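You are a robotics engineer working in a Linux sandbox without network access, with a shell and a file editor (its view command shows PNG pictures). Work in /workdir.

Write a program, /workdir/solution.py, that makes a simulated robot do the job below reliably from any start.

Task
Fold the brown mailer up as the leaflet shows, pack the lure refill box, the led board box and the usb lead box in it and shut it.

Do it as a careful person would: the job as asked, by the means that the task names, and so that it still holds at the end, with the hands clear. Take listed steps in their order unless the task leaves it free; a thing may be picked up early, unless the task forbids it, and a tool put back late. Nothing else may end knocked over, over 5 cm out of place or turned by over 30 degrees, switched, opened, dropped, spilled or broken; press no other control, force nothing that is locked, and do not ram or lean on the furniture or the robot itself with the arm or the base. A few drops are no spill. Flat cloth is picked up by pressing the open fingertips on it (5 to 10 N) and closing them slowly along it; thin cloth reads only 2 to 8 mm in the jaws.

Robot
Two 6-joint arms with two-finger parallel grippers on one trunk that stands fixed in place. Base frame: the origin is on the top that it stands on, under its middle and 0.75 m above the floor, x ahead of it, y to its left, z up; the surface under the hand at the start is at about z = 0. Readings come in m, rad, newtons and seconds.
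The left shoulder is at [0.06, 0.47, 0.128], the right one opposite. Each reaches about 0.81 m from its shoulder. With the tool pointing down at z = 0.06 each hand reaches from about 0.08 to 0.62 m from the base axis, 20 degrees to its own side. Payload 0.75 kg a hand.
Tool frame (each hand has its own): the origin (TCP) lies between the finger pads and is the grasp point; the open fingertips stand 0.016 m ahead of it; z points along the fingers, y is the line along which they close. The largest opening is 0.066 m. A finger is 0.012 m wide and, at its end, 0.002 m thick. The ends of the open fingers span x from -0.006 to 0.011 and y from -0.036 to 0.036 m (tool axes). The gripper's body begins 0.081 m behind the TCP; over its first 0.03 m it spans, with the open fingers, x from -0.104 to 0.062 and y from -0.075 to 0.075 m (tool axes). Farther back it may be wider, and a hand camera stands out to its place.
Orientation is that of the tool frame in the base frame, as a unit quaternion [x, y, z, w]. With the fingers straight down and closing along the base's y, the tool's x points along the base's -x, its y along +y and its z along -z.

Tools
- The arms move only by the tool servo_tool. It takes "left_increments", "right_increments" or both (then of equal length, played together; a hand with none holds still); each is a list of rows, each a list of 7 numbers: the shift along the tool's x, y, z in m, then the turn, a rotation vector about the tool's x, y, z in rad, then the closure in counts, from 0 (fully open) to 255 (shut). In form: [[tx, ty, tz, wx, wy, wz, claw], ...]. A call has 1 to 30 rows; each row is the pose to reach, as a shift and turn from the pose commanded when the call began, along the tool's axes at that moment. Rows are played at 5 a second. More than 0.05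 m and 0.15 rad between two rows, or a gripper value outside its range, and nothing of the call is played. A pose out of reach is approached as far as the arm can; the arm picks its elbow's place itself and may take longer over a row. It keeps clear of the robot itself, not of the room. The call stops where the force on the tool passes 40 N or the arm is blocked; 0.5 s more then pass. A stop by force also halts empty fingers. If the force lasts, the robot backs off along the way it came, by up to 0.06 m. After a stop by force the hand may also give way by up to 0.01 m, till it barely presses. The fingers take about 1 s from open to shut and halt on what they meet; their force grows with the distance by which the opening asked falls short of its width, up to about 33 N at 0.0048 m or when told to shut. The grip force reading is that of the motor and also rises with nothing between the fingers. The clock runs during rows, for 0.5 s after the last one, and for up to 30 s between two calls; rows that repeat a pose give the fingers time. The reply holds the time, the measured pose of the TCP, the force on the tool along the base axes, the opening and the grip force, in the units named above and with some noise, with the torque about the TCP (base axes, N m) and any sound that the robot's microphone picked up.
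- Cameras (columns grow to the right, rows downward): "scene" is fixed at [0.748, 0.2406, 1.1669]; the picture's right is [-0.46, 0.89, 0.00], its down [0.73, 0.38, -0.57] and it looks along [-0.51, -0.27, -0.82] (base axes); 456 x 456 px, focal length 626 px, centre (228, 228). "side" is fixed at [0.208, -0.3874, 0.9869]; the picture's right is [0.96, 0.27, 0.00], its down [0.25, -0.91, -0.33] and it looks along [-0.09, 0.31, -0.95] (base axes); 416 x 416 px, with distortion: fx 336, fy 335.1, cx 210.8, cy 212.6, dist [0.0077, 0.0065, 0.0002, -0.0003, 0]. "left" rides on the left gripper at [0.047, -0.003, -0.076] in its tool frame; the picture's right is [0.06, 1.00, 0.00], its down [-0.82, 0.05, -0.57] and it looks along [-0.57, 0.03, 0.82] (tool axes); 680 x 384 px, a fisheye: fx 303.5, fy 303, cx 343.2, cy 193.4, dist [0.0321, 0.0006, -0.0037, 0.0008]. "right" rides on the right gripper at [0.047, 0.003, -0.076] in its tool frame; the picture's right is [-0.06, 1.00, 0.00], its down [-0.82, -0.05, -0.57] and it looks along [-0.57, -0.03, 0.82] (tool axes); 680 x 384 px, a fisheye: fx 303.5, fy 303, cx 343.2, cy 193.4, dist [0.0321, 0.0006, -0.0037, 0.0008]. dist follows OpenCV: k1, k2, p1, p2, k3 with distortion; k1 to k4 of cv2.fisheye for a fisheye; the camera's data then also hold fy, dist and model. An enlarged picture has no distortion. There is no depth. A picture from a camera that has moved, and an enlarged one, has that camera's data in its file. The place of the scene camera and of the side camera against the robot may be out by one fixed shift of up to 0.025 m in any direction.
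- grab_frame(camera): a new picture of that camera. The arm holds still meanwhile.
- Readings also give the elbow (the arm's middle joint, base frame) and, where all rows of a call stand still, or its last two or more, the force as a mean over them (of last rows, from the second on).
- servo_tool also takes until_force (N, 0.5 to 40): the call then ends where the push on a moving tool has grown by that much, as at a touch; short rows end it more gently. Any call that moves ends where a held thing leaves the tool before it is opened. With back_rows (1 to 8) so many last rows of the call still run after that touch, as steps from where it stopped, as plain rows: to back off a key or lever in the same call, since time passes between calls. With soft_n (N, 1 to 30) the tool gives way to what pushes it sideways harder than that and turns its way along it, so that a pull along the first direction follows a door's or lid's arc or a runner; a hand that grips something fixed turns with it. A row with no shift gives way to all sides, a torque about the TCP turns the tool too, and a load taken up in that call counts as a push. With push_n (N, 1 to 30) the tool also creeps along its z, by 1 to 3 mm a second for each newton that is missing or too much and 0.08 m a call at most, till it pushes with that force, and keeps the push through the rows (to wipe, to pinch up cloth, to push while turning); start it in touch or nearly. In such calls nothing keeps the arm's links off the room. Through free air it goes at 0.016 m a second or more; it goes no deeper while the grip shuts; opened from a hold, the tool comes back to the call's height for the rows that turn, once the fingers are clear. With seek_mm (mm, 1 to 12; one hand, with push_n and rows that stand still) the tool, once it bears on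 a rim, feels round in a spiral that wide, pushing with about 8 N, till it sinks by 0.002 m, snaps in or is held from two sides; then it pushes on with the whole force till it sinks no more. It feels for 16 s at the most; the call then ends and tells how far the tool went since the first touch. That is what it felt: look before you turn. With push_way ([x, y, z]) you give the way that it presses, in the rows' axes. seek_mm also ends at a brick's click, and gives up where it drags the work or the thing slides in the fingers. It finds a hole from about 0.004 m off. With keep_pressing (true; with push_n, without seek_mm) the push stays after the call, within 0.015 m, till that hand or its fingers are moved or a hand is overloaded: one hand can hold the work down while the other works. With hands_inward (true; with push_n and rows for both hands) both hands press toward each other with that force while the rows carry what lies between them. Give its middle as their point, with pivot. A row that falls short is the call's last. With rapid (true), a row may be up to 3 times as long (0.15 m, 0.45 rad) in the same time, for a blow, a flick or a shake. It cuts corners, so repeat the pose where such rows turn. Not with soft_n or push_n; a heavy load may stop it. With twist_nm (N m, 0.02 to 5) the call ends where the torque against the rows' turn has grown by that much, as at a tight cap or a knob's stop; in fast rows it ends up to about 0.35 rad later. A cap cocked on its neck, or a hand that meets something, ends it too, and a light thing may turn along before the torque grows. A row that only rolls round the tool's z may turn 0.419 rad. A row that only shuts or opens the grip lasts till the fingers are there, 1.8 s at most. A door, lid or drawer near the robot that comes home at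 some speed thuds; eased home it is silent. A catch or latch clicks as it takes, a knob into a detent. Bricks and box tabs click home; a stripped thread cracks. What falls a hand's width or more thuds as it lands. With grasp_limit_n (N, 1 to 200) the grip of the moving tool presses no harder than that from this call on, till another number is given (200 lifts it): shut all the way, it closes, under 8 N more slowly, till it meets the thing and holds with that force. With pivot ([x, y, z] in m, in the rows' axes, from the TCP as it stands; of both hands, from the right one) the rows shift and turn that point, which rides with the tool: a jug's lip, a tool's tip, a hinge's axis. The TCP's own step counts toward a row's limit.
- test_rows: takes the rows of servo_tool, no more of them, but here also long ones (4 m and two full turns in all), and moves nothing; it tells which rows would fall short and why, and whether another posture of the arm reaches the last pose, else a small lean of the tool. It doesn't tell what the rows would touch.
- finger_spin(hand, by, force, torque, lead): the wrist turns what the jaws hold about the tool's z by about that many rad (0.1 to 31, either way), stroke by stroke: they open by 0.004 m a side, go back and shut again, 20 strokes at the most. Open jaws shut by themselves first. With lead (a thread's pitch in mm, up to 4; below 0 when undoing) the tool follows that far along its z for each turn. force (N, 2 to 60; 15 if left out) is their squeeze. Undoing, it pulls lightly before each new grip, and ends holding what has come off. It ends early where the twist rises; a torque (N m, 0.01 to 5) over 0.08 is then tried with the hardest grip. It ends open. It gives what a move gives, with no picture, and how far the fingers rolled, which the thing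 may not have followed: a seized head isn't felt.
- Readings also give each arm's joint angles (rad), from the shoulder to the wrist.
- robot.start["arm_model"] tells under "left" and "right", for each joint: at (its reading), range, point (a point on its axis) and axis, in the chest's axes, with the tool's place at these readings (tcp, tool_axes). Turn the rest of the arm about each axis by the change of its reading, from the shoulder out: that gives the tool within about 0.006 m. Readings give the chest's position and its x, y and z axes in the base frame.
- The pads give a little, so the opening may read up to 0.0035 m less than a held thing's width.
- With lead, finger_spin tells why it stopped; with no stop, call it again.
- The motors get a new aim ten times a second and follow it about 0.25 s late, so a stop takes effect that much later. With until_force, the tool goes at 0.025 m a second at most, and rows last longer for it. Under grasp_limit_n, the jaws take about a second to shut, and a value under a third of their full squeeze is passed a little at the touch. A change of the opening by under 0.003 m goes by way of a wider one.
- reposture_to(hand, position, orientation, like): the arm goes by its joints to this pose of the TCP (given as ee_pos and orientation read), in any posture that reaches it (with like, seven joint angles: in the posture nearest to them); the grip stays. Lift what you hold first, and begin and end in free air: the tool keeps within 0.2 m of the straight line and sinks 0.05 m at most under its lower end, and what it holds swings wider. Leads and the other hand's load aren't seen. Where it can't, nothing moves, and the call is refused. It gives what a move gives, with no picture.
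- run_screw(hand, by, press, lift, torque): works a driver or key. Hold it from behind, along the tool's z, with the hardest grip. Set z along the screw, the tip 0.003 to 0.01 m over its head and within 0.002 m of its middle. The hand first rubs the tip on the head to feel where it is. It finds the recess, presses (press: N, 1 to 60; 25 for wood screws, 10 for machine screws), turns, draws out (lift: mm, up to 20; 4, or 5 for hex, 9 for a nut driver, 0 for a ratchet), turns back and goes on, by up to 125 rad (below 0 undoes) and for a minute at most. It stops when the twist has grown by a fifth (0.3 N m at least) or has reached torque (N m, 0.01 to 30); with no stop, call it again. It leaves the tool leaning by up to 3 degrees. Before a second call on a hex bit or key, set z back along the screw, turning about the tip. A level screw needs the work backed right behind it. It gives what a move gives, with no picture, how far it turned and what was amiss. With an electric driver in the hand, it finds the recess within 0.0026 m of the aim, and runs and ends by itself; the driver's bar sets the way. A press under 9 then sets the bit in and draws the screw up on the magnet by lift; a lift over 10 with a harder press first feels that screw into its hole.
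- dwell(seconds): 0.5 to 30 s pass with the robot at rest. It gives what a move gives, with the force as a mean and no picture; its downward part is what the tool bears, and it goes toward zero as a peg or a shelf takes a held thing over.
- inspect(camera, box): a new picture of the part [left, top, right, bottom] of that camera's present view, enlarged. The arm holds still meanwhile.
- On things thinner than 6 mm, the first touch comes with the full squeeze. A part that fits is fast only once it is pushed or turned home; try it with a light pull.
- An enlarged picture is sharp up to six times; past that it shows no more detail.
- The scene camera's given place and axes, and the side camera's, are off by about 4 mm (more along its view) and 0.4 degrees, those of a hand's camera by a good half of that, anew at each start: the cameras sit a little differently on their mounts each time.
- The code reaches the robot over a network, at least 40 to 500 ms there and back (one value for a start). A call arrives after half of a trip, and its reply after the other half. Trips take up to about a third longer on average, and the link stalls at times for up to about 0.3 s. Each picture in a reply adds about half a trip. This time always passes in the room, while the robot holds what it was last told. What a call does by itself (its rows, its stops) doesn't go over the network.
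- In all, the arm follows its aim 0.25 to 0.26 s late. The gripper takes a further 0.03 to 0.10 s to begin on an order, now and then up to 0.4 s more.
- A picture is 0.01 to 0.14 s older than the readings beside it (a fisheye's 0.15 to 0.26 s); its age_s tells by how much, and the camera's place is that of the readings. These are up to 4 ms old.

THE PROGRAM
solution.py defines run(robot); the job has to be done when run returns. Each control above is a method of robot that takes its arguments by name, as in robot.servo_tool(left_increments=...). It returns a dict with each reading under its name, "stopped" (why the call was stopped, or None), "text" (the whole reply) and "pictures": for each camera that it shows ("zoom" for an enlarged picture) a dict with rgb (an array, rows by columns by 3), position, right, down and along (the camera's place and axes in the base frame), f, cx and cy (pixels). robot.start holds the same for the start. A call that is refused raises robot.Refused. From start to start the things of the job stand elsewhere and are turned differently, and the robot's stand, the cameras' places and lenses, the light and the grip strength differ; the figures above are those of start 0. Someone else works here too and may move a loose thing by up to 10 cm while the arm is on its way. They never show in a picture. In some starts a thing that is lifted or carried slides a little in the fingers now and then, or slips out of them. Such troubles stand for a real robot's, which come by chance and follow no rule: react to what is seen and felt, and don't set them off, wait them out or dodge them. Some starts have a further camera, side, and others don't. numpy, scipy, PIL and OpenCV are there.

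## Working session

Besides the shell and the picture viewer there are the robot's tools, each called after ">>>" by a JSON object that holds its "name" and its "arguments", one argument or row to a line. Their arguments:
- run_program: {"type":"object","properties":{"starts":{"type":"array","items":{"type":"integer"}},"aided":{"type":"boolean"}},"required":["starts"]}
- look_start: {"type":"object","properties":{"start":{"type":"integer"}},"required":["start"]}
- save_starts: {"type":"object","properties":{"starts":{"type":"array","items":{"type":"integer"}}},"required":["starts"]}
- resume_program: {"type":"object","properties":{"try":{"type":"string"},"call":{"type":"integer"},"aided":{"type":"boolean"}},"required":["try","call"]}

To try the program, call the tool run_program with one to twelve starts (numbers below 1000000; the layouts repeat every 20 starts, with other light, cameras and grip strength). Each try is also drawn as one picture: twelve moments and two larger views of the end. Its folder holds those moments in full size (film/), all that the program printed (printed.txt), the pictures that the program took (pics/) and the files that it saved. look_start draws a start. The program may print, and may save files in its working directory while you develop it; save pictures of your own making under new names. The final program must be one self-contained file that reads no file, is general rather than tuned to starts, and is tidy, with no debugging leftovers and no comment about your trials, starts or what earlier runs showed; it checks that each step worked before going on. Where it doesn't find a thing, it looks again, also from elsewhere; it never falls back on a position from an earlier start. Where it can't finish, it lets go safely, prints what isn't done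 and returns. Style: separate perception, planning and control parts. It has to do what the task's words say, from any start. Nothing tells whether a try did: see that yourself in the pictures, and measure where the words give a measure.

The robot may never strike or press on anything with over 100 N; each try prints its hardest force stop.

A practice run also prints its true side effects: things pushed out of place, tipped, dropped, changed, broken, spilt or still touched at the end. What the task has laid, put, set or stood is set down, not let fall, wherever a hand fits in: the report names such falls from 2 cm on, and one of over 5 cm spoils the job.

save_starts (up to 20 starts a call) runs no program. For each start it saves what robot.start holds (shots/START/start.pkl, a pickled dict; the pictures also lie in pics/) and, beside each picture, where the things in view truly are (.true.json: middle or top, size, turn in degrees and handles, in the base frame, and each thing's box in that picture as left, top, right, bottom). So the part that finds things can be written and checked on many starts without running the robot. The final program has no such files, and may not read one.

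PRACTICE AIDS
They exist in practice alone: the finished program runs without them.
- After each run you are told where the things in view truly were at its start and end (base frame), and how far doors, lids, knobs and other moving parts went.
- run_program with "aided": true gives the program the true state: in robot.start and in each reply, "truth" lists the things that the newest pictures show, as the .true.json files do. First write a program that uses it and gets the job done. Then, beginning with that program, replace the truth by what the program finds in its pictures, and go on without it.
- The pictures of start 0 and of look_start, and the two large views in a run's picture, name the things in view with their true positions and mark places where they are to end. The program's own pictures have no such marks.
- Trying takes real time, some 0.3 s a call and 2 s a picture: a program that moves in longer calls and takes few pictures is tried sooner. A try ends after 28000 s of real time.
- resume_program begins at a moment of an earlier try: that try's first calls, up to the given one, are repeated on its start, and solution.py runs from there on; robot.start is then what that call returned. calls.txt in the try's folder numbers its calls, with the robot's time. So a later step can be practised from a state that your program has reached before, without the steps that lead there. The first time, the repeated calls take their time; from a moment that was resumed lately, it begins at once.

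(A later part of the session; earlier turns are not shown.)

```bash
cd /workdir && cat src/g_bench.py src/e_tslides.py
```

```text
RAISED = vec(0, -0.6, 1.6, 0, 2.05, 0)
CREDIBLE, SPOTTED = 0.7, 0.5


class Bench:
    """Moves the arms about safely and looks at things; holds what is known of the scene.

    mailer is the mailer as it should be now, and seen as it was last measured; level is how high it is filled.
    firm holds the angles of the creases that latched tabs keep as they are.
    """

    def __init__(self, robot):
        self.robot, self.driver = robot, Driver(robot)
        self.arms = self.driver.arms
        self.calibration, self.room, self.mailer, self.seen = Calibration(), None, None, None
        self.firsts = {name: View(picture, name, self.arms[name].read_q if name in SHOULDERS else None)
                       for name, picture in robot.start["pictures"].items()}
        self.fixed = [name for name in self.firsts if name not in SHOULDERS]
        self.first_hands = [arm.tool[:3, 3] for arm in self.arms.values()]
        self.level, self.firm = CARD, {}
        self.rng = np.random.default_rng(1)

    @property
    def chains(self):
        return {side: arm.chain for side, arm in self.arms.items()}

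    @property
    def shape(self):
        return Shape(self.mailer.folds)

    @property
    def card(self):
        return card_points(self.mailer.frames())

    # ---- Travelling ----

    def surroundings(self, side, other_at=None):
        other = self.arms[OTHER[side]]
        q, opening = other_at or (other.q, other.opening)
        return Surroundings(self.arms[side].chain, self.room, self.card, Body(other.chain, q[None], opening))

    def routes(self, goals, order, clearance):
        """Waypoints for the arms if they go to their goals (posture and opening) in this order, or None."""
        ways = {}
        for side in order:
            arm, (goal, opening) = self.arms[side], goals[side]
            around = self.surroundings(side, goals[OTHER[side]] if ways else None)
            if len(order) > 1 and not ways and Body(arm.chain, goal[None], opening).gaps(around.other)[0] < 70:
                return None
            ways[side] = around.route(arm.wanted, goal, (arm.grip, opening), clearance + 22 * arm.loaded, self.rng)
            if ways[side] is None:
                return None
        return ways

    def travel(self, goals, clearances=(25, 8)):
        """Bring one arm or both to their goals; tells whether there was a way."""
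        options = itertools.product(clearances, itertools.permutations(goals))
        ways = next(filter(None, (self.routes(goals, order, clearance) for clearance, order in options)), None)
        for side, waypoints in (ways or {}).items():
            if not self.driver.swing(side, waypoints, goals[side][1]):
                self.back_off(side)
                return False
        return ways is not None

    def back_off(self, side, opening=None):
        """Draw a hand back along its fingers and a little up."""
        arm = self.arms[side]
        tool, opening = arm.tool, arm.opening if opening is None else opening
        drawn = nudged(tool, vec(*(10 * Z - 45 * tool[:3, 2]), 0, 0, 0))
        self.driver.follow(side, [Key(tool, opening), Key(drawn if joint_room(arm.chain.joints(drawn)) > -0.1 else tool, opening)])

    def parked(self, side):
        """The arm drawn up high, out of the scene camera's way and with its own camera toward the mailer."""
        chain, middle = self.arms[side].chain, self.mailer.place[:3, 3]
        way, swerves = middle - SHOULDERS[side], vec(0, -0.5, 0.5, -1, 1)
        q = RAISED + np.outer(np.clip(np.arctan2(way[1], way[0]) + swerves, -2.1, 2.1), np.eye(6)[0])
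        way = middle - chain.tool(q)[:, :3, 3]
        q[:, 5] = wrap(q[:, 0] - np.arctan2(way[:, 1], way[:, 0]))
        eye = self.calibration.camera(self.firsts["scene"])[:3, 3]
        balls = np.concatenate([chain.spheres(q), (chain.tool(q) @ vec((0, 0, -40, 1), (0, 0, -120, 1)).T)[:, :3].swapaxes(1, 2)], 1) - eye
        misses = np.linalg.norm(np.cross(balls[:, :, None], unit(self.card[::25] - eye)), axis=-1)
        return q[np.argmin(np.mean(misses.min(1) < 75, 1) + 0.06 * np.abs(swerves))]

    def is_parked(self, side):
        arm = self.arms[side]
        return np.abs(arm.wanted - self.parked(side)).max() < 0.3 and arm.grip == OPEN

    def park(self, *sides):
        for _ in range(3):
            goals = {side: (self.parked(side), OPEN) for side in sides if not self.is_parked(side)}
            if not goals or self.travel(goals):
                return
            for side in goals:
                self.back_off(side)
        raise Trouble("an arm finds no way out")

    # ---- Looking ----

    def pixels(self, source, points):
        """Where the points would now lie in a camera's whole picture, and that picture's size."""
        whole = self.firsts[source]
        camera = whole.pose
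        if source in SHOULDERS:
            camera = self.arms[source].tool @ inverse(Chain(source).tool(whole.read_q)) @ whole.read_pose
        return whole.project(points, camera), vec(*whole.size)

    def shoot(self, source, points=None):
        """A view from a camera; enlarged round the points, if any are given and they leave room for that."""
        pixels, size = self.pixels(source, np.zeros((1, 3)) if points is None else points)
        low, high = pixels.min(0), pixels.max(0)
        half = max(0.56 * (high - low).max(), 40)
        if points is None or half > 0.55 * size.min():
            picture = self.robot.grab_frame(camera=source)["pictures"][source]
        else:
            half = min(half, size.min() / 2)
            middle = np.clip((low + high) / 2, half, size - half)
            box = [int(v) for v in (*(middle - half), *(middle + half))]
            picture = self.robot.inspect(camera=source, box=box)["pictures"]["zoom"]
        view = View(picture, source, self.arms[source].read_q if source in SHOULDERS else None)
        view.pose = self.calibration.camera(view)
        view.hide_robot([(arm.chain, arm.q, arm.opening, arm.loaded) for arm in self.arms.values()], source)
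        return view

    def glance(self, sources, *creases):
        """Measure the mailer with these cameras as the arms stand; tells whether it and the creases were made out."""
        sight = measure([self.shoot(source, self.card) for source in sources], self.mailer, self.seen, self.firm)
        if sight.share < CREDIBLE - 0.1 * (self.mailer.offset(sight.mailer) < 6) or sight.doubtful(creases):
            return False
        self.mailer = self.seen = sight.mailer
        return True

    def make_out(self, views):
        """The best fit to the views: of the mailer as expected or as it was before, on its floor or tipped, there or moved far."""
        def guesses():
            shapes = [self.mailer] if self.mailer is self.seen else [self.mailer, self.seen]
            shapes += [shape.folded({"tipped": not shape.folds.get("tipped")}) for shape in shapes if 0 < shape.folds["back"] < rad(65)]
            yield self.mailer, self.seen
            yield from ((shape, shape) for shape in shapes if shape.folds.get("tipped") != self.mailer.folds.get("tipped"))
            for shape in shapes if best.share < 0.7 else ():
                found = relocate(views, shape)
                yield found, self.seen.moved(found.place) if shape is self.mailer else found
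            yield best.mailer, best.mailer

        best = None
        for guess in guesses():
            best = max(filter(None, (best, measure(views, *guess, self.firm))), key=lambda sight: sight.share)
            if best.share >= 0.85:
                break
        return best

    def observe(self, *creases):
        """Measure the mailer with the arms out of the way, and from elsewhere till the creases are certain."""
        self.park(*SHOULDERS)
        views = [self.shoot(source, self.card) for source in ("scene", *SHOULDERS)]
        for attempt in range(5):
            sight = self.make_out(views)
            if sight.share >= CREDIBLE:
                self.mailer = sight.mailer
                if not sight.doubtful(creases) or attempt >= 2:
                    self.seen = self.mailer
                    return
            points = self.card[CARD_PANELS == NAMES.index((sight.doubtful(creases) or ["floor"])[0])]
            views.append(self.peer(points, [view.pose[:3, 3] for view in views], self.card))
        raise Trouble("the mailer cannot be made out")

    def peer(self, points, eyes, framed):
        """A hand camera's view of the points, from a free place that shows them and is far from the eyes used so far."""
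        options = []
        for side, chain in self.chains.items():
            q = viewpoints(chain, points.mean(0), (260, 380), (0, 60), 300, self.rng)[:25]
            for posture in q[self.surroundings(side).gaps(q, OPEN) > 50] if len(q) else ():
                eye = apply(chain.tool(posture), CAMERA_AT)
                shown = np.mean(first_hit(self.mailer.frames(), eye, points)[1] > 0.98)
                options.append((shown * min(cdist([eye], eyes).min(), 250), side, posture))
        for _, side, posture in sorted(options, key=lambda option: -option[0])[:4]:
            if self.travel({side: (posture, OPEN)}, (25,)):
                view = self.shoot(side, framed)
                self.park(side)
                return view
        raise Trouble("no hand can get a better look")

    def is_inside(self, places):
        return box_gap(apply(inverse(self.mailer.place), places[..., :3, 3])[..., :2], vec(OUTER_X, BACK_Y)) < 0

    def support(self, places):
        """The height of what a small box would stand on at these places."""
        on_board = box_gap(apply(inverse(self.room.board), places[..., :3, 3])[..., :2], BOARD_SIZE[:2] / 2) < 0
        return np.where(self.is_inside(places), self.level, BOARD_SIZE[2] * on_board)

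    def locate(self, parcel, near):
        """The place of a small box; the search widens round a pose, with ever more views."""
        region = near[:3, 3] * vec(1, 1, 0) + rim_spots(vec(130, 130), 0, 20, 3)
        views = [self.shoot(source, region) for source in self.fixed]
        for attempt, reach in enumerate((130, 200, 200, 300, 300)):
            if attempt == 1:
                self.park(*SHOULDERS)
                views = [self.shoot(source) for source in self.firsts]
            elif attempt:
                views.append(self.peer(region, [view.pose[:3, 3] for view in views], None))
            found = find_parcel(views, parcel, near, reach, self.support)
            if found.score > SPOTTED:
                return found.place
        raise Trouble(f"the {parcel.name} is not to be found")

    # ---- Getting to know the scene ----

    def survey(self):
        """Draw the arms up, find blank, board and leaflet, and calibrate arms and cameras against the blank."""
        for side, arm in self.arms.items():
            self.driver.swing(side, [np.append(arm.q[0], RAISED[1:])], OPEN)
        for _ in range(3):
            views = [self.shoot(source) for source in self.fixed]
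            self.mailer = self.seen = Mailer(self.search(views, find_blank, "the mailer's blank"))
            for side in SHOULDERS:
                self.driver.swing(side, [self.parked(side)], OPEN)
                views.append(self.shoot(side))
            self.furnish(views)
            if self.calibrate():
                for view in views:
                    view.pose = self.calibration.camera(view)
                return self.furnish(views)
        raise Trouble("the cameras cannot be calibrated against the blank")

    def search(self, views, finder, what):
        """The place of a thing; while the views don't show it, the raised hands look round and add more."""
        for waist, side in [*itertools.product((0, 0.9, -0.9, 1.9, -1.9), SHOULDERS), (None, None)]:
            found = finder(views)
            if found.score > (0.6 if side else 0.4):
                return found.place
            if side:
                inward = -np.sign(SHOULDERS[side][1])
                self.driver.swing(side, [np.append(np.clip(inward + waist, -2.15, 2.15), RAISED[1:])], OPEN)
                views.append(self.shoot(side))
        raise Trouble(f"{what} is not to be found")

    def furnish(self, views):
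        board = self.search(views, functools.partial(find_board, blank=self.mailer), "the board")
        leaflet = self.search(views, functools.partial(find_leaflet, blank=self.mailer), "the leaflet")
        self.room = Room(self.mailer.place, board, leaflet, self.first_hands)

    def calibrate(self):
        """Look at the flat blank from many postures; tells whether all went well and the blank lay still."""
        def use(view):
            self.calibration.sight(view, self.mailer)
            self.mailer = self.seen = self.calibration.solve(self.mailer)
            for name, arm in self.arms.items():
                arm.chain = Chain(name, self.calibration.errors[name])

        self.calibration = Calibration()
        for source in self.fixed:
            use(self.shoot(source, self.card))
        for side, arm in self.arms.items():
            visited = []
            while self.calibration.count(side) < 7 and len(visited) < self.calibration.count(side) + 5:
                visited.append(self.fresh_viewpoint(side, visited))
                if self.travel({side: (visited[-1], OPEN)}, (25,)):
                    use(self.shoot(side))
            self.park(side)
        before = self.mailer
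        return min(map(self.calibration.count, SHOULDERS)) == 7 and self.glance(self.fixed) and before.offset(self.mailer) < 5

    def fresh_viewpoint(self, side, visited):
        """A free posture that shows the blank and differs most from the visited ones."""
        chain, around = self.arms[side].chain, self.surroundings(side)
        targets = apply(self.mailer.place, self.rng.uniform((-70, -20, 0), (70, 110, 0), (3000, 3)))
        farthest = 300 if visited else 380
        q = viewpoints(chain, targets, (farthest - 110, farthest), (0, 55), len(targets), self.rng)
        scale = vec(3, 2, 2, 1.5, 1.5, 0.7)
        novelty = cdist(q * scale, np.array(visited) * scale).min(1) if visited else -np.abs(q - self.parked(side)).sum(1)
        for candidate in q[np.argsort(-np.minimum(novelty, 2.2) - 0.2 * self.rng.random(len(q)))]:
            if around.gaps(candidate[None], OPEN)[0] > 55:
                return candidate
        raise Trouble(f"the {side} hand cannot get a look at the blank")


class Slides:
    """All places to which the mailer can be slid, on a grid through where it stands.

    It is led by its front wall, or by a side wall once the tuck flap hangs over the front one.
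    While the front wall is too low to be pinched, the mailer is dragged by a fingertip and cannot be turned.
    """

    STRIDE, TURNS, REGRIP = 20.0, 36, 400.0

    def __init__(self, shape, place, chains, room, rng):
        self.chains, self.room, self.rng = chains, room, rng
        xs, ys = (np.arange(low, high, self.STRIDE) + (at - low) % self.STRIDE
                  for at, low, high in zip(place[:2, 3], (0, -330), (480, 330)))
        x, y, yaw = np.meshgrid(xs, ys, heading(place) + np.arange(self.TURNS) * 2 * np.pi / self.TURNS, indexing="ij")
        self.places = stack_poses(spin(2, yaw), np.stack([x, y, 0 * x], -1)).reshape(-1, 4, 4)
        start = np.abs(self.places - place).sum((1, 2)).argmin()
        gaps = room.card_gap(self.places, card_points(shape.frames))
        support = room.support(self.places, PANELS["floor"].outline)
        free = np.flatnonzero((gaps >= min(gaps[start] - 3, 12)) & (support >= min(support[start] - 3, 0)))
        self.dragged = shape.degrees("front") < 44
        self.grips = [(side, strokes, index) for strokes in self.handles(shape) for index in range(len(strokes.ways))
                      if strokes.sound(index) for side in chains]
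        nodes = np.full((len(self.grips) + 1, x.size), -1)
        nodes[-1, free] = 0
        for layer, (side, strokes, index) in zip(nodes, self.grips):
            q = chains[side].joints(self.places[free] @ strokes.tools[index, [0, 2], None])
            able = np.flatnonzero(joint_room(q).min(0) > 0.04)
            layer[free[able[room.arm_gap(chains[side], q[1, able], 30.0, coarse=True) > 10]]] = 0
        self.layers, self.cells = np.nonzero(nodes == 0)
        nodes[self.layers, self.cells] = np.arange(len(self.cells))
        self.resting = nodes[-1]
        graph = self.graph(nodes.reshape(-1, *x.shape), 1 + 2 * ramp(gaps, 35, 10))
        self.lengths, self.before = csgraph.dijkstra(graph, directed=False, indices=self.resting[start], return_predecessors=True)

    def handles(self, shape):
        if self.dragged:
            return [presses(shape, (-40, 40), [20], 9, [0], range(0, 360, 120))]
        if shape.degrees("tuck") < 25:
            return [pinches(shape, "front", (-40, 40), [], (-30, 0, 30))]
        return [pinches(shape, ("outer", s), s * vec(2, 10), [], s * vec(40, 45), INNER_X - TOP_X + CARD) for s in SIDES]

    def graph(self, nodes, tightness):
        """Edges between neighbouring places under one grip, and from each grip to the mailer at rest."""
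        held, edges = nodes[:-1], []
        steps = list(itertools.product((-1, 0, 1), (-1, 0, 1), [0] if self.dragged else (-1, 0, 1)))
        for step in steps[len(steps) // 2 + 1:]:
            padded = np.pad(held, ((0, 0), (1, 1), (1, 1), (0, 0)), constant_values=-1)
            edges.append((np.roll(padded, step, (1, 2, 3))[:, 1:-1, 1:-1], self.STRIDE * np.linalg.norm(step)))
        costs = vec(*(self.REGRIP / 2 + 100 * strokes.costs[index] + 30 * self.rng.random() for _, strokes, index in self.grips))
        edges.append((np.broadcast_to(nodes[-1], held.shape), costs[:, None, None, None]))
        a, b, weights = [], [], []
        for neighbours, cost in edges:
            linked = (held >= 0) & (neighbours >= 0)
            a.append(held[linked])
            b.append(neighbours[linked])
            weights.append(np.broadcast_to(cost, held.shape)[linked] * tightness[self.cells[a[-1]]])
        return sparse.csr_matrix((np.concatenate(weights), (np.concatenate(a), np.concatenate(b))), (len(self.cells),) * 2)

    def toward(self, step, limit):
        """The first grip and its row of places on the way to where the step costs less than the limit, or None."""
        cells = np.flatnonzero(self.resting >= 0)
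        cells = cells[np.isfinite(self.lengths[self.resting[cells]]) & (self.lengths[self.resting[cells]] > 0)]
        cells = cells[step.room_left(self.room, self.places[cells]) > 12]
        cells = self.rng.permutation(cells)[:3000]
        if not len(cells):
            return None
        efforts = self.lengths[self.resting[cells]] / 900
        hopes = step.promise(self.chains, self.places[cells]) + efforts
        found = []
        for _ in range(40):
            i = hopes.argmin()
            if not np.isfinite(hopes[i]) or len(found) == 4:
                break
            place = self.places[cells[i]]
            plan = step.choose(self.chains, self.room, place, margin=6)
            if plan and plan.cost < limit:
                found.append((plan.cost + efforts[i], cells[i]))
            apart = np.linalg.norm((self.places[cells] - place)[:, :2] @ np.diag([140, 0, 0, 1.0]), axis=(1, 2))
            hopes = np.where(apart < 40, np.inf, hopes + 0.5 * ramp(apart, 130, 40) * (plan is None))
        if not found:
            return None
        way = [self.resting[min(found)[1]]]
        while self.before[way[-1]] >= 0:
            way.append(self.before[way[-1]])
        way = list(itertools.takewhile(lambda node: self.layers[node] < len(self.grips), way[-2::-1]))
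        (side, strokes, index), places = self.grips[self.layers[way[0]]], self.places[self.cells[way]]
        return Choice(0, side, strokes, index, self.chains[side].joints(places[0] @ strokes.tools[index])), places
```

```bash
cd /workdir && cat src/d_vision.py | sed -n 1,400p
```

```text
# ======================================================================================
# Perception
# ======================================================================================

class View:
    """One picture with its lens and the pose that its camera is believed to have."""

    def __init__(self, picture, source=None, read_q=None):
        self.source, self.read_q = source, read_q
        self.rgb = picture["rgb"].astype(np.float32)
        self.focal = vec(picture["f"], picture.get("fy", picture["f"]))
        self.centre = vec(picture["cx"], picture["cy"]) - 0.5
        self.dist = picture.get("dist")
        self.fisheye = picture.get("model") == "fisheye"
        u, _, vt = np.linalg.svd(np.column_stack([picture[k] for k in ("right", "down", "along")]))
        self.pose = self.read_pose = pose(u @ vt, 1000 * np.asarray(picture["position"]))
        self.size = self.rgb.shape[1::-1]
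        smooth = cv2.GaussianBlur(self.rgb, (0, 0), 0.8) + 8
        self.light = np.log(smooth.mean(2))
        self.brown = np.log(smooth[..., 0] / smooth[..., 2])
        self.green = np.log(smooth[..., 1] / np.sqrt(smooth[..., 0] * smooth[..., 2]))
        self.usable = cv2.erode((smooth.max(2) > 22).astype(np.uint8), np.ones((5, 5)))

    def project(self, points, camera=None):
        p = apply(inverse(self.pose if camera is None else camera), points)
        if self.fisheye:
            r = np.hypot(p[..., 0], p[..., 1]) + 1e-9
            t = np.arctan2(r, p[..., 2])
            scale = t * np.polyval([*self.dist[::-1], 1], t * t) / r
        else:
            scale = 1 / np.maximum(p[..., 2], 1)
            if self.dist is not None:
                r2 = (p[..., 0] ** 2 + p[..., 1] ** 2) * scale ** 2
                scale = scale * (1 + self.dist[0] * r2 + self.dist[1] * r2 * r2)
        return self.centre + self.focal * p[..., :2] * scale[..., None]

    def rays(self, pixels):
        m = (np.asarray(pixels, float) - self.centre) / self.focal
        r = np.linalg.norm(m, axis=-1, keepdims=True) + 1e-9
        t = r
        for _ in range(4 if self.dist is not None else 0):
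            t = r / np.polyval([*self.dist[:4 if self.fisheye else 2][::-1], 1], t * t)
        t = t if self.fisheye else np.arctan(t)
        return np.concatenate([m / r * np.sin(t), np.cos(t)], -1) @ self.pose[:3, :3].T

    def hide_robot(self, arms, own=None, border=4):
        """Mark what the robot covers. arms holds a chain, joint angles, opening and whether it is loaded for each arm."""
        columns, rows = (np.arange(0, n, 4) + 1.5 for n in self.size)
        rays, eye = self.rays(np.stack(np.meshgrid(columns, rows), -1)), self.pose[:3, 3]
        covered = np.zeros(rays.shape[:2], bool)
        balls = [(POLE_LOW + share * (POLE_HIGH - POLE_LOW), POLE_RADIUS + 5) for share in np.linspace(0, 1, 36)]
        balls += [(25 * Z, FOOT_RADIUS + 6), (60 * Z, FOOT_RADIUS), (POLE_HIGH, 110)]
        for chain, q, opening, loaded in arms:
            balls += [(SHOULDERS[chain.side] * vec(1, 1, 0.6), BASE_RADIUS + 15)]
            balls += list(zip(chain.spheres(q), ARM_RADII)) * (chain.side != own)
            T = chain.tool(q)
            balls += [(apply(T, TIP * Z), 48)] * loaded
            pieces = slice(0, len(FINGERS) + 1 if chain.side == own else None)
            for normals, offsets in zip(PIECE_NORMALS[pieces] @ T[:3, :3].T, piece_offsets(opening)):
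                slope = rays @ normals.T
                t = (offsets - normals @ (eye - T[:3, 3])) / (slope + 1e-12)
                covered |= np.where(slope < 0, t, 0).max(-1).clip(0) < np.where(slope > 0, t, np.inf).min(-1)
        for centre, radius in balls:
            reach = np.linalg.norm(centre - eye)
            covered |= rays @ (centre - eye) > np.sqrt(max(reach ** 2 - radius ** 2, 0))
        covered = cv2.resize(covered.astype(np.uint8), self.size, interpolation=cv2.INTER_NEAREST)
        self.usable &= 1 - cv2.dilate(covered, np.ones((2 * border + 1,) * 2))

    @staticmethod
    def sample(layer, pixels, outside=0):
        grid = pixels.reshape(-1, pixels.shape[-2], 2).astype(np.float32)
        return cv2.remap(layer, grid, None, cv2.INTER_LINEAR, borderValue=outside).reshape(pixels.shape[:-1])


Edges = namedtuple("Edges", "panel point outward crease")


def make_edges(spacing=5.0):
    """Points along the cut edges and creases of the blank, and round its four slots."""
    rows = []

    def trace(index, a, b, outward):
        count = max(1, int(np.linalg.norm(b - a) / spacing))
        for share in (np.arange(count) + 0.5) / count:
            p = a + share * (b - a)
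            joined = [i for i, other in enumerate(PANELS.values()) if other.beyond(p + 0.3 * outward) < 0]
            name = NAMES[index]
            notch = name == "front" and abs(p[0]) < 14 and p[1] < -100
            tab = name[0] == "inner" and abs(p[0]) > INNER_END - 1 and 16 < abs(p[1]) < 43
            if not notch and not tab:
                rows.append((index, vec(*p, CARD / 2), vec(*outward, 0), bool(joined)))

    for index, panel in enumerate(PANELS.values()):
        for a, b, outward in zip(panel.outline, np.roll(panel.outline, -1, 0), panel.normals):
            trace(index, a, b, outward)
    return Edges(*map(np.array, zip(*rows)))


EDGES = make_edges()


def first_hit(frames, eye, targets):
    """Which panel each ray from the eye through a target meets first, and at what share of the way."""
    share = np.full(len(targets), np.inf)
    which = np.full(len(targets), -1)
    for index, name in enumerate(NAMES):
        back = inverse(frames[name])
        origin, ways = apply(back, eye), (targets - eye) @ back[:3, :3].T
        t = (CARD / 2 - origin[2]) / (ways[:, 2] + 1e-12)
        hit = (t > 0) & (t < share) & (PANELS[name].beyond(origin[:2] + t[:, None] * ways[:, :2]) < 0)
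        share[hit], which[hit] = t[hit], index
    return which, share


Outline = namedtuple("Outline", "panel flat pixels across bare weight")


def outline_in(view, frames):
    """The edge points that should show in this view: against the surroundings (bare) or against other card.

    Gives their panels, their places in the blank, their pixels, the outward normals in the picture,
    and weights that tell how surely each would be seen.
    """
    T = np.array([frames[name] for name in NAMES])
    R, eye = T[EDGES.panel, :3, :3], view.pose[:3, 3]
    points = np.einsum("nij,nj->ni", R, EDGES.point) + T[EDGES.panel, :3, 3]
    outward, normal = np.einsum("nij,nj->ni", R, EDGES.outward), R[:, :, 2]
    tangent = np.cross(outward, normal)
    away = unit(np.cross(tangent, points - eye))
    away *= np.sign(np.sum(away * outward, 1))[:, None]
    rim = np.sign(np.sum(away * normal, 1))[:, None] * CARD / 2
    points = points + rim * normal
    own, beside, beyond = first_hit(frames, eye, np.vstack([points + gap * away for gap in (-5, 0.8, 4)]))[0].reshape(3, -1)
    faces = scaled(np.sign(np.sum((eye - T[:, :3, 3]) * T[:, :3, 2], 1)), T[:, :3, 2])
    bare = (beside < 0) & (beyond < 0)
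    shaded = (own == EDGES.panel) & (beyond >= 0) & (np.sum(faces[own] * faces[beyond], 1) < 0.8)
    pixels = view.project(points)
    along = view.project(points + tangent) - pixels
    weight = np.where(bare, 1, np.where(EDGES.crease, 0.15, 0.5)) * np.clip(np.linalg.norm(along, axis=1), 0.2, 1.5)
    across = unit(np.column_stack([along[:, 1], -along[:, 0]]))
    across *= np.sign(np.sum(across * (view.project(points + away) - pixels), 1))[:, None]
    keep = (bare | shaded) & (view.sample(view.usable, pixels[None])[0] > 0)
    return Outline(*(part[keep] for part in (EDGES.panel, EDGES.point + rim * Z, pixels, across, bare, weight)))


def find_steps(view, outline, reach):
    """Along each normal, the offset and height of the likeliest step: off the card, or to card of another shade."""
    offsets = np.arange(-reach - 3, reach + 3.1, 0.5)
    line = outline.pixels[:, None] + offsets[:, None] * outline.across[:, None]
    brown, light = (ndimage.gaussian_filter1d(view.sample(layer, line, np.nan), 2.0, axis=1, order=1) * 6.5
                    for layer in (view.brown, view.light))
    step = np.where(outline.bare[:, None], -brown, 0.7 * np.abs(light) - np.abs(brown))
    clear = ndimage.minimum_filter1d(view.sample(view.usable, line), 9, axis=1) > 0
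    step = np.where(clear & np.isfinite(step), step, 0)[:, 5:-5]
    offsets = offsets[5:-5]
    peak = np.zeros_like(step, bool)
    peak[:, 1:-1] = (step[:, 1:-1] >= step[:, :-2]) & (step[:, 1:-1] > step[:, 2:])
    peak[:, 1:-1] &= (step[:, :-2] > 0) & (step[:, 2:] > 0)
    best = np.argmax(np.where(peak, np.minimum(step, 0.25), 0) * np.exp(-0.5 * (offsets / reach) ** 2), 1)
    best = np.clip(best, 1, len(offsets) - 2)
    rows = np.arange(len(best))
    before, at, after = step[rows, best - 1], step[rows, best], step[rows, best + 1]
    fine = 0.25 * (before - after) / np.minimum(before - 2 * at + after, -1e-9)
    return offsets[best] + np.clip(fine, -0.25, 0.25), np.where(peak[rows, best], at, 0)


class Fit(namedtuple("Fit", "x covariance met due")):
    """Parameters and their covariance; for each panel, how much of its edges was met and how much was due."""

    @property
    def share(self):
        return self.met.sum() / max(self.due.sum(), 1)

    @property
    def merit(self):
        return self.met.sum() - 0.5 * self.due.sum()


def fit_outline(views, unpack, spread, reaches, start):
    """Find the parameters for which the mailer's edges lie on those in the views.

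    unpack turns parameters into a Mailer and one camera pose per view; spread is their prior deviation from zero.
    """
    x = start.copy()

    def misses(params):
        mailer, cameras = unpack(params)
        T = np.array(list(mailer.frames().values()))
        return np.concatenate([
            np.sum((view.project(np.einsum("nij,nj->ni", T[seen.panel, :3, :3], seen.flat) + T[seen.panel, :3, 3], camera)
                    - seen.pixels) * seen.across, 1) / (slack * np.where(seen.bare, 1, 1.8))
            for view, camera, seen, slack in zip(views, cameras, matches, slacks)])

    for reach in reaches:
        mailer, cameras = unpack(x)
        frames, matches, due = mailer.frames(), [], []
        for view, camera in zip(views, cameras):
            view.pose = camera
            outline = outline_in(view, frames)
            offset, height = find_steps(view, outline, reach) if len(outline.panel) else (np.zeros(0),) * 2
            seen = outline._replace(pixels=outline.pixels + offset[:, None] * outline.across)
            matches.append(Outline(*(part[height > 0.06] for part in seen)))
            due.append(outline)
        slacks = [max(1, 0.7 * view.focal[0] / np.linalg.norm(view.pose[:3, 3] - mailer.place[:3, 3])) for view in views]
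        miss = misses(x)
        J = np.column_stack([(misses(x + d) - miss) / 1e-3 for d in np.diag(1e-3 * spread)])
        step = np.zeros(len(x))
        for scale in np.geomspace(reach, max(reach / 4, 0.8), 5):
            weight = 1 / (1 + ((miss + J @ step) / scale) ** 2) ** 2 / max(reach / 3, 1.0) ** 2
            information = J.T @ (weight[:, None] * J) + np.eye(len(x))
            step = -np.linalg.solve(information, J.T @ (weight * miss) + x / spread)
        x = x + step * spread

    def tally(outlines, counted):
        panels, weights = np.hstack([(outline.panel, outline.weight) for outline in outlines])
        return np.bincount(panels.astype(int), weights * counted, len(NAMES))

    return Fit(x, np.linalg.inv(information) * np.outer(spread, spread), tally(matches, np.abs(miss + J @ step) < 1.5), tally(due, 1))


def agreement(views, mailer, cameras, blur):
    """A quick measure of how well the mailer's silhouette parts card from other things, to within so many pixels."""
    frames, total = mailer.frames(), 0
    for view, camera in zip(views, cameras):
        view.pose = camera
        outline = outline_in(view, frames)
        if outline.bare.any():
            sides = (outline.pixels[:, None] + blur * vec(-0.8, -0.3, 0.3, 0.8)[:, None] * outline.across[:, None])[outline.bare]
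            steps = view.sample(view.brown, sides) @ vec(1, 1, -1, -1) / 2
            total += np.sum((np.clip(steps, -0.25, 0.25) - 0.03) * view.sample(view.usable, sides).min(1))
    return total


def fit_best(views, unpack, spread, starts, reach, enough=lambda fit: fit.share > 0.85):
    """The best of fit_outline from these starts; ends early with one that is good enough."""
    best = None
    for start in starts:
        fit = fit_outline(views, unpack, spread, [*np.geomspace(reach, 3, 5), 2.5], start)
        best = fit if best is None or fit.merit > best.merit + 3 else best
        if enough(best):
            break
    for view, camera in zip(views, unpack(best.x)[1]):
        view.pose = camera
    return best


def likely_starts(views, unpack, spread, count, reach):
    """Zero, and then the likeliest few of many draws from the prior."""
    yield 0 * spread
    draws = np.random.default_rng(0).normal(0, spread, (count, len(spread)))
    yield from sorted(draws, key=lambda x: -agreement(views, *unpack(x), reach))[:3]


class Sight(namedtuple("Sight", "mailer share doubts")):
    def doubtful(self, creases):
        return [name for name in creases if self.doubts[name] > 9]


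def measure(views, expected, before, firm=()):
    """Fit the mailer's place and folds to the views; it is as expected, as it was before, or somewhere between.

    A crease whose panels are not met is tried at other angles, unless it is one of the firm ones.
    The doubts tell by how many degrees each may be off.
    """
    angles, earlier = (vec(*(mailer.folds[name] for name in CREASES)) for mailer in (expected, before))
    back = inverse(expected.place) @ before.place
    change = np.concatenate([back[:2, 3], [heading(back)], earlier - angles, np.zeros(2 * len(views))])
    swung = CARRIES[1:, 1:].T @ np.abs(earlier - angles) > 0.3
    loose = 0.003 + 0.02 * np.minimum(10 * np.abs(angles), 1 + np.abs(angles)) + 0.03 * swung
    spread = np.concatenate([[5, 5, 0.03], loose, np.full(2 * len(views), 0.002)])
    spread += np.minimum(0.3 * np.abs(change), 3 * spread + 0.2)
    cameras, cuts = [view.pose for view in views], [3, 3 + len(CREASES)]
    free = np.array([name not in firm for name in CREASES])
    spread[cuts[0]:cuts[1]][~free], change[cuts[0]:cuts[1]][~free] = 0.001, 0

    def unpack(x):
        shift, bends, pans = np.split(x, cuts)
        return (expected.moved(expected.place @ planar(*shift)).folded(dict(zip(CREASES, np.maximum(angles + bends, -0.9)))),
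                [camera @ pose(turn([*pan, 0])) for camera, pan in zip(cameras, pans.reshape(-1, 2))])

    def missed(fit):
        return (fit.met < 0.45 * fit.due - 4)[1:] & free

    def tried_elsewhere(fit, crease):
        carried, axis = CARRIES[1 + crease], np.eye(len(spread))[3 + crease]
        now = angles[crease] + fit.x[3 + crease]
        turns = rad(np.arange(-42, 43, 7)) if carried.sum() > 3 else rad(np.arange(-35, 130, 15)) - now
        trials = [fit_outline(views, lambda y: unpack(fit.x + y * axis), np.ones(1), (14, 7, 3), vec(angle)) for angle in turns]
        best = max(trials, key=lambda trial: (trial.met - 0.3 * trial.due) @ carried)
        wider = np.maximum(spread, 0.5 * axis)
        found = fit_outline(views, unpack, wider, (9, 5, 3, 2.5), fit.x + best.x * axis)
        shown = found.met @ carried > max(0.5 * found.due @ carried, fit.met @ carried + 4)
        return (found, wider) if shown and found.merit > fit.merit + 3 else (fit, spread)

    starts = [share * change for share in (0, 0.4, 1)[:3 if change.any() else 1]]
    fit = fit_best(views, unpack, spread, starts, 18, lambda fit: fit.share > 0.75 and not missed(fit).any())
    for crease, carried in enumerate(CARRIES[1:] if fit.share > 0.4 else ()):
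        if missed(fit)[crease] or free[crease] and fit.met @ carried < 0.5 * fit.due @ carried - 8:
            fit, spread = tried_elsewhere(fit, crease)
    deviations = np.degrees(np.sqrt(np.split(np.diag(fit.covariance), cuts)[1]))
    mailer, cameras = unpack(fit.x)
    for view, camera in zip(views, cameras):
        view.pose = camera
    mailer = mailer.folded({name: 0.0 for name in CREASES if abs(mailer.folds[name]) < rad(2.5)})
    return Sight(mailer, fit.share, dict(zip(CREASES, np.where(missed(fit), 90, 3 * deviations))))


# ---- Calibration of arms and cameras against the flat blank ----

Sighting = namedtuple("Sighting", "source read_q read_pose relative weights")
TIP_CORNERS = np.array([(7.6, -33.3, TIP), (7.6, 33.3, TIP)])
FIXED_SPREAD = vec(12, 12, 12, .006, .006, .006)
SIGHTING_NOISE = vec(.4, .4, .4, .0012, .0012, .0012)


def find_tips(view, mount):
    """The pixels of the far corners of the open fingertips in a hand camera's view."""
    found = []
    for expected, inward in zip(view.project(TIP_CORNERS, mount), (1, -1)):
        window = expected + np.stack(np.meshgrid(*[np.arange(-22, 22, 0.25)] * 2), -1)
        grey = view.sample(view.rgb.mean(2), window)
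        finger = np.percentile(grey, 6)
        level = min((finger + np.percentile(grey, 65)) / 2, 1.5 * finger + 15)
        _, regions = cv2.connectedComponents((grey < level).astype(np.uint8))
        dark = window[regions == np.bincount(regions[grey <= finger]).argmax()]
        found.append(dark[np.argsort(dark @ vec(inward, -1))[-6:]].mean(0))
    return np.array(found)


class Calibration:
    """The errors of both arms and of the fixed cameras, as far as the sightings tell them."""

    SPREADS = {"left": Chain.SPREAD, "right": Chain.SPREAD, "scene": FIXED_SPREAD, "side": FIXED_SPREAD}

    def __init__(self):
        self.errors = {source: 0 * spread for source, spread in self.SPREADS.items()}
        self.sightings = []
        self.lenses, self.tips = {}, {side: [] for side in SHOULDERS}

    def camera(self, shot, errors=None):
        errors = (errors or self.errors)[shot.source]
        if shot.source in SHOULDERS:
            return Chain(shot.source, errors).camera(shot.read_q, shot.read_pose)
        return nudged(shot.read_pose, errors)

    def count(self, source):
        return sum(sighting.source == source for sighting in self.sightings)

    def sight(self, view, blank):
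        """Fit one view of the flat blank and keep what it tells; gives the fit."""
        guess, rough = self.camera(view), self.count(view.source) < 3
        spread = vec(10, 10, 10, .07, .07, .07) * (1 if rough else 0.5)
        if view.source in SHOULDERS:
            reach, mount = 30, inverse(Chain(view.source).tool(view.read_q)) @ view.read_pose
            self.lenses[view.source] = view, mount
            self.tips[view.source].append(find_tips(view, mount))
        else:
            reach, spread = 16, vec(12, 12, 12, .012, .012, .012)

        def unpack(x):
            return blank, [nudged(guess, x)]

        fit = fit_best([view], unpack, spread, likely_starts([view], unpack, spread, 200 if rough else 40, reach), reach)
        if fit.share > 0.7 and fit.met.sum() > 50:
            weights = np.linalg.cholesky(np.linalg.inv(fit.covariance + np.diag(SIGHTING_NOISE ** 2))).T
            self.sightings.append(Sighting(view.source, view.read_q, view.read_pose, inverse(blank.place) @ view.pose, weights))
        return fit

    def solve(self, blank):
        """Adjust all errors and the blank's place to the sightings; gives the blank."""
        spread = np.concatenate([*self.SPREADS.values(), [20, 20, 0.05]])
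        cuts = np.cumsum([len(s) for s in self.SPREADS.values()])

        def unpack(z):
            *errors, (x, y, yaw) = np.split(z * spread, cuts)
            return dict(zip(self.SPREADS, errors)), nudged(blank.place, vec(x, y, 0, 0, 0, yaw))

        def misses(z):
            errors, place = unpack(z)
            blanks = [s.weights @ difference(self.camera(s, errors), place @ s.relative) for s in self.sightings]
            tips = [2 * (view.project(TIP_CORNERS, nudged(mount, errors[side][12:])) - np.median(self.tips[side], 0)).ravel()
                    for side, (view, mount) in self.lenses.items()]
            return np.concatenate([z, *blanks, *tips])

        start = np.concatenate([*self.errors.values(), np.zeros(3)]) / spread
        self.errors, place = unpack(optimize.least_squares(misses, start, loss="soft_l1", f_scale=3, max_nfev=8).x)
        return blank.moved(place)


# ---- The things on the table, found by pairs of spots that differ in a known way ----

Pattern = namedtuple("Pattern", "layer high low facing", defaults=(Z,))
Parcel = namedtuple("Parcel", "name size tint")
Found = namedtuple("Found", "score place")

BOARD_SIZE, LEAFLET_SIZE, LEAFLET_RUN = vec(130, 280, 12), vec(420, 193, 265), 134.0
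PARCELS = [Parcel("lure refill box", vec(46, 75, 16), vec(-0.25, 0.97)),
           Parcel("led board box", vec(50, 70, 16), vec(-0.65, -0.76)),
```

```bash
cd /workdir && cat exp.py harness.py | head -330
```

```text
from harness import *
def notes(c): w=c.strokes.ways; return c.side[0].upper()+':'+','.join(f'{n[:3]}={w[n][c.index]:g}' for n in w.dtype.names)
def _gs(v):
    d=dict(v.__dict__); d['rgb']=d['rgb'].astype(np.uint8)
    for k in('light','brown','green'): d.pop(k,None)
    return d
def _ss(v,d):
    v.__dict__.update(d); v.rgb=v.rgb.astype(np.float32); s=cv2.GaussianBlur(v.rgb,(0,0),0.8)+8
    v.light=np.log(s.mean(2)); v.brown=np.log(s[...,0]/s[...,2]); v.green=np.log(s[...,1]/np.sqrt(s[...,0]*s[...,2]))
View.__getstate__=_gs; View.__setstate__=_ss
def _gr(r): d=dict(r.__dict__); d.pop('fields',None); return d
Room.__getstate__=_gr
_measure=dev.measure; LAST={}
def spy_measure(V,m,s0,firm=()):
    s=_measure(V,m,s0,firm); LAST.update(V=V,m=m,s0=s0,s=s); return s
dev.measure=spy_measure
def believed(m): return ' '.join(f'{short(tname(c))}={np.degrees(a):.0f}' for c,a in m.folds.items() if a and c!='tipped')+' TIPPED'*bool(m.folds.get('tipped'))
class Dev(Job):
    loud={'clamp','latch','fold','finish','grip','rock','down','raise','lead','shift'}; snaps=False; current=('',); split=()
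    def report(b,tag,m0,creases=()):
        tr=b.robot.truth; n=b.robot.n; s=LAST['s']
        pickle.dump((LAST['V'],LAST['m'],LAST['s0'],s.mailer,dict(tr)),open(f'o{n}.pkl','wb'))
        bad=[f"{short(tname(c))}={np.degrees(s.mailer.folds[c]):.0f}/{tr[tname(c)]['now']:.0f}" for c in CREASES if tr.get(tname(c),{}).get('n',0)>n-len(LAST['V']) and abs(np.degrees(s.mailer.folds[c])-tr[tname(c)]['now'])>4]
        log(f'  [{n}] {tag} sh{s.share:.2f} mv',xyt(inverse(m0.place)@s.mailer.place),*(['BAD',*bad] if bad else []),*[f'{short(tname(c))}~{d:.0f}' for c,d in s.doubts.items() if d>12 or c in creases])
    def observe(b,*names):
        m=b.mailer
        try: Job.observe(b,*names)
        finally: b.report('seen',m,names)
    def glance(b,src,*names):
        m=b.mailer; s=Job.glance(b,src,*names); b.report('glance'+'' if s else 'NO',m,names); return s
    def prepare(b,moves):
        t=time.process_time(); mv,p=Job.prepare(b,moves); b.current=mv.name
        log(' plan',mv.name,round(p.cost,2),*[notes(c) for c in p[1:] if c],f'{time.process_time()-t:.0f}s'); return mv,p
    def slide(b,grip,places):
        log(' slide',notes(grip),xyt(places[0]),'->',xyt(places[-1]),len(places)); Job.slide(b,grip,places)
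    def travel(b,goals,*a):
        r=Job.travel(b,goals,*a)
        if not r: log('  no travel',list(goals),a)
        return r
    def play(b,c,*legs,**o):
        n=b.robot.n
        if b.current[0] in b.split and legs==('fold',):
            ks=c.keys(b.mailer.place,'fold')
            for i in range(0,len(ks)-2,2):
                if not b.driver.follow(c.side,ks[i:i+2],9): log('   split stopped'); return False
                show(b,c.side,f'part{i}'); b.snap()
            r=b.driver.follow(c.side,ks[i+2:],**o)
        else: r=Job.play(b,c,*legs,**o)
        if b.robot.n==n: return r
        if not r or set(legs)&b.loud: show(b,c.side,'+'.join(legs)+('' if r else ' STOPPED'))
        if b.snaps and b.snaps&set(legs): b.snap()
        if {'clamp','latch','ease'}&set(legs): b.robot.grab_frame(camera=OTHER[c.side]); log('    g',b.robot.moved.get(c.side+'_gripper_force'),b.robot.angles())
        return r
    def snap(b,cam='scene'):
        v=b.shoot(cam,apply(b.mailer.place,[(x,y,z) for x in(-150,150) for y in(-80,80) for z in (0,120)])); cv2.imwrite(f'f{b.robot.n}.png',v.rgb[:,:,::-1].astype(np.uint8)); log('    snap',b.robot.n,b.robot.angles())
    def carry_out(b,moves):
        mv=Job.carry_out(b,moves); b.done=getattr(b,'done',[])+[mv.name]; mark(b,believed(b.mailer))
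        if b.done.count(mv.name)>=b.patience.get(mv.name,b.patience.get(mv.name[0],4)): b.stuck=mv.name
        return mv
    patience={('lift','front'):6,'roll':2}; stuck=None
    def work_off(b,due):
        def d(shape):
            m=due(shape)
            if any(x.name==b.stuck for x in m): raise Trouble('dev: stuck')
            return m
        return Job.work_off(b,d)
    def search(b,views,finder,what):
        def f(V):
            t=time.process_time(); r=finder(V); log('  find',what,len(V),round(r.score,2),xyt(r.place),f'{time.process_time()-t:.0f}s'); return r
        return Job.search(b,views,f,what)
    def tp(b,parcel):
        t=b.robot.truth.get(parcel.name); return t and (vec(*t['centre'])*1000).round(1).tolist()+[round(t['yaw']),'age',b.robot.n-t['n']]
    def locate(b,parcel,near):
        n=b.robot.n; r=Job.locate(b,parcel,near); log('  locate',parcel.name,xyt(r),r[2,3].round(1),'calls',b.robot.n-n,'true',b.tp(parcel)); return r
    def fetch(b,parcel,pick,planned):
        r=Job.fetch(b,parcel,pick,planned); log(f'  [{b.robot.n}] fetch',notes(pick),None if r is None else xyt(r),'op',round(b.arms[pick.side].opening,1),'true',b.tp(parcel)); return r
    def shows(b,side,parcel,near):
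        v=b.shoot(side); f=find_parcel([v],parcel,near,32,b.support); pickle.dump((v,near,b.level,b.mailer),open(f'p{b.robot.n}.pkl','wb'))
        log('  shows',round(f.score,2),xyt(inverse(near)@f.place),'true',b.tp(parcel)); return True
    def set_down(b,side,down,opened):
        b.driver.follow(side, down, 8, hold=1); show(b,side,'down'); b.snap()
        b.arms[side].loaded = False
        b.driver.follow(side, opened, 14); b.snap()
    def key(b): return '/workdir/my/cal/%s.pkl'%'_'.join(f'{v:.0f}' for v in b.firsts['scene'].read_pose[:3,3])
    def store(b): pickle.dump((b.calibration,b.room,b.mailer,{s:(a.bias,a.friction) for s,a in b.arms.items()}),open(b.key(),'wb'))
    def survey(b):
        if not os.path.exists(b.key()): Job.survey(b); return b.store()
        for side,arm in b.arms.items(): b.driver.swing(side,[np.append(arm.q[0],RAISED[1:])],OPEN)
        b.calibration,b.room,b.mailer,S=pickle.load(open(b.key(),'rb')); b.seen=b.mailer
        for s,a in b.arms.items(): a.chain=Chain(s,b.calibration.errors[s]); a.bias,a.friction=S[s]
    def calibrate(b):
        r=Job.calibrate(b); log('  calibrated',r,xyt(b.mailer.place),[b.calibration.count(s) for s in b.calibration.errors]); return r
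def resume(robot,run,n): return begin(robot,run,n,Dev)
def guarded(f):
    def run(robot):
        try: f(robot)
        except Exception: log(traceback.format_exc()[-1200:])
    return run

def attempt(f,*a):
    try: f(*a); return True
    except KeyError: raise
    except Exception as e: log('FAILED',repr(e) if isinstance(e,Trouble) else traceback.format_exc()[-900:])
def bare_tuck(shape,tries):
    st=_ft(shape,tries); return Step(st.strokes,presses(shape,(-150,-125,125,150),(-20,0),16,opening=52))
_ft=dev.folding_tuck
def only_walls(b): return lambda sh:[m for m in b.agenda.walls(sh) if m.name[0] in('lift','overfold')]
def late(b,parcels=PARCELS):
    for p in parcels:
        attempt(b.pack,p); mark(b,p.name)
    attempt(b.shut)
    b.robot.dwell(seconds=10); b.snap(); mark(b,'END '+believed(b.mailer))
"""dev harness: from harness import *; b=begin(robot[,run,n]); mark(b,name)"""
import os
os.environ.setdefault('OMP_NUM_THREADS','1')
from dev import *
import dev,builtins,time,traceback
def log(*a):
    with open('out.txt','a') as f: builtins.print(*a,file=f)
dev.print=log
def short(n): return ''.join(w[0] for w in n.split()).upper()
def self_heard(r): return {k:v for k,v in r.items() if 'sound' in k or 'hear' in k or 'micro' in k}
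class Spy:
    def __init__(s,robot,n=0):
        s.robot=robot; s.start=robot.start; s.Refused=robot.Refused; s.n=n; s.truth={}; s.see(robot.start); s.t=robot.start.get('time',0); s.verbose=True; s.until=s.t+1500; s.real=time.time()+3600
    def see(s,r):
        for t in s.truth.values(): t['old']=True
        for t in r.get('truth',[]): s.truth[t['name'].replace('brown mailer ','')]=dict(t,n=s.n)
    def __getattr__(s,name):
        def f(**k):
            if s.t>s.until or time.time()>s.real: raise KeyError('dev: budget used up')
            s.n+=1; r=s.last=getattr(s.robot,name)(**k); s.see(r); s.t=r.get('time',s.t)
            if name=='reposture_to': log('   anchor',s.n,k['hand'],(vec(*r[k['hand']+'_ee_pos'])-k['position'])*1000)
            if name in('servo_tool','dwell'):
                s.moved=r
                ex=[l for l in r['text'].split('\n') if not l.startswith(('time','left_','right_','chest','left joints','right joints','stops so far'))]
                if self_heard(r): log('   HEARD',s.n,self_heard(r))
                if ex: log('   TEXT',s.n,[e[:170] for e in ex])
            return r
        return f
    def angles(s):
        if 'brown mailer' not in s.truth: return ''
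        m=s.truth['brown mailer']
        return '| '+' '.join(f"{short(n)}={t['now']:.0f}{'?' if t.get('n',0)<s.n-3 else ''}" for n,t in sorted(s.truth.items()) if 'now' in t and abs(t['now'])>1.5)+f" | {[round(1000*c) for c in m['centre']]} {m['yaw']:.0f} t{m['tilt']}"
def mark(b,name):
    r=b.robot; b.robot=b.driver.robot=None
    os.makedirs('st',exist_ok=True); pickle.dump((b,r.truth),open(f'st/{r.n}.pkl','wb')); b.robot=b.driver.robot=r
    log(f'== {name} call {r.n} t={r.t:.0f} cpu={time.process_time():.0f} @{time.strftime("%H:%M:%S")}',r.angles())
def begin(robot,run=None,n=0,cls=None):
    r=Spy(robot,n)
    if run is None: return (cls or Bench)(r)
    b,tr=pickle.load(open(glob.glob(f'/workdir/runs/{run}*/st/{n}.pkl')[0],'rb')); r.truth={**tr,**r.truth}
    b.robot=b.driver.robot=r
    if cls: b.__class__=cls
    for a in b.arms.values():
        a.__dict__.setdefault('boldness',1.0); a.__dict__.setdefault('adrift',False)
    b.agenda.__dict__.setdefault('clicked',set())
    return b
def keep(b,v,name,m=None,k=1):
    cv2.imwrite(name+'.png',overlay(v,m,k) if m else v.rgb[:,:,::-1].astype(np.uint8)); pickle.dump((v,b.mailer,dict(b.robot.truth)),open(name+'.pkl','wb'))
def snap(b,name,cam='scene',at=(0,20,40),r=190):
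    v=b.shoot(cam,apply(b.mailer.place,at),r); keep(b,v,name); return v
def show(b,side,tag='',finger=0):
    a=b.arms[side]; M=b.mailer.place; T=a.tool
    log(f'[{b.robot.n}] {tag} {side[0]} tip',apply(inverse(M)@T,(0,finger*a.opening/2,TIP)).round(1),'err',(M[:3,:3].T@(T[:3,3]-a.chain.tool(a.wanted)[:3,3])).round(1),'F',(M[:3,:3].T@a.force).round(0),'op',round(a.opening,1))
def plan(b,strokes,holds=None):
    t=time.process_time(); strokes=list(strokes); holds=list(holds) if holds else None
    r=choose(strokes,holds,b.chains,b.room,b.mailer.place)
    if r is None: log('NO PLAN',[len(reachable(strokes,c,b.mailer.place)) for c in b.chains.values()],sum(bool(s.sound) for s in strokes)); raise Trouble('no plan')
    for c in r:
        if c: log('  plan',c.side,round(c.cost,2),c.stroke.notes,round(time.process_time()-t,1))
    return r
def stepwise(b,c,cuts,tag='',finger=0,stride=10.):
    keys=c.stroke.placed(b.mailer.place); b.travel(c.side,c.joints[0],keys[0].opening); i=1
    for j in list(cuts)+[len(keys)]:
        ok=b.driver.follow(c.side,keys[i:j],stride); show(b,c.side,f'{tag}{j-1}',finger); i=j
        if not ok: return False
    return True
LONG={'front':'front wall','back':'back wall','lid':'lid','tuck':'tuck flap','front ear':'front ear','back ear':'back ear','wing':'lid wing','outer':'outer wall','top':'wall top','inner':'inner wall'}
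def tname(n): return LONG[n] if isinstance(n,str) else ('left ','right ')[n[1]>0]+LONG[n[0]]
def true_folds(b):
    for c in b.fixed: b.robot.grab_frame(camera=c)
    b.mailer=b.mailer.folded({n:rad(b.robot.truth[tname(n)]['now']) for n in CREASES if tname(n) in b.robot.truth}); log('  truth',b.robot.angles())
```

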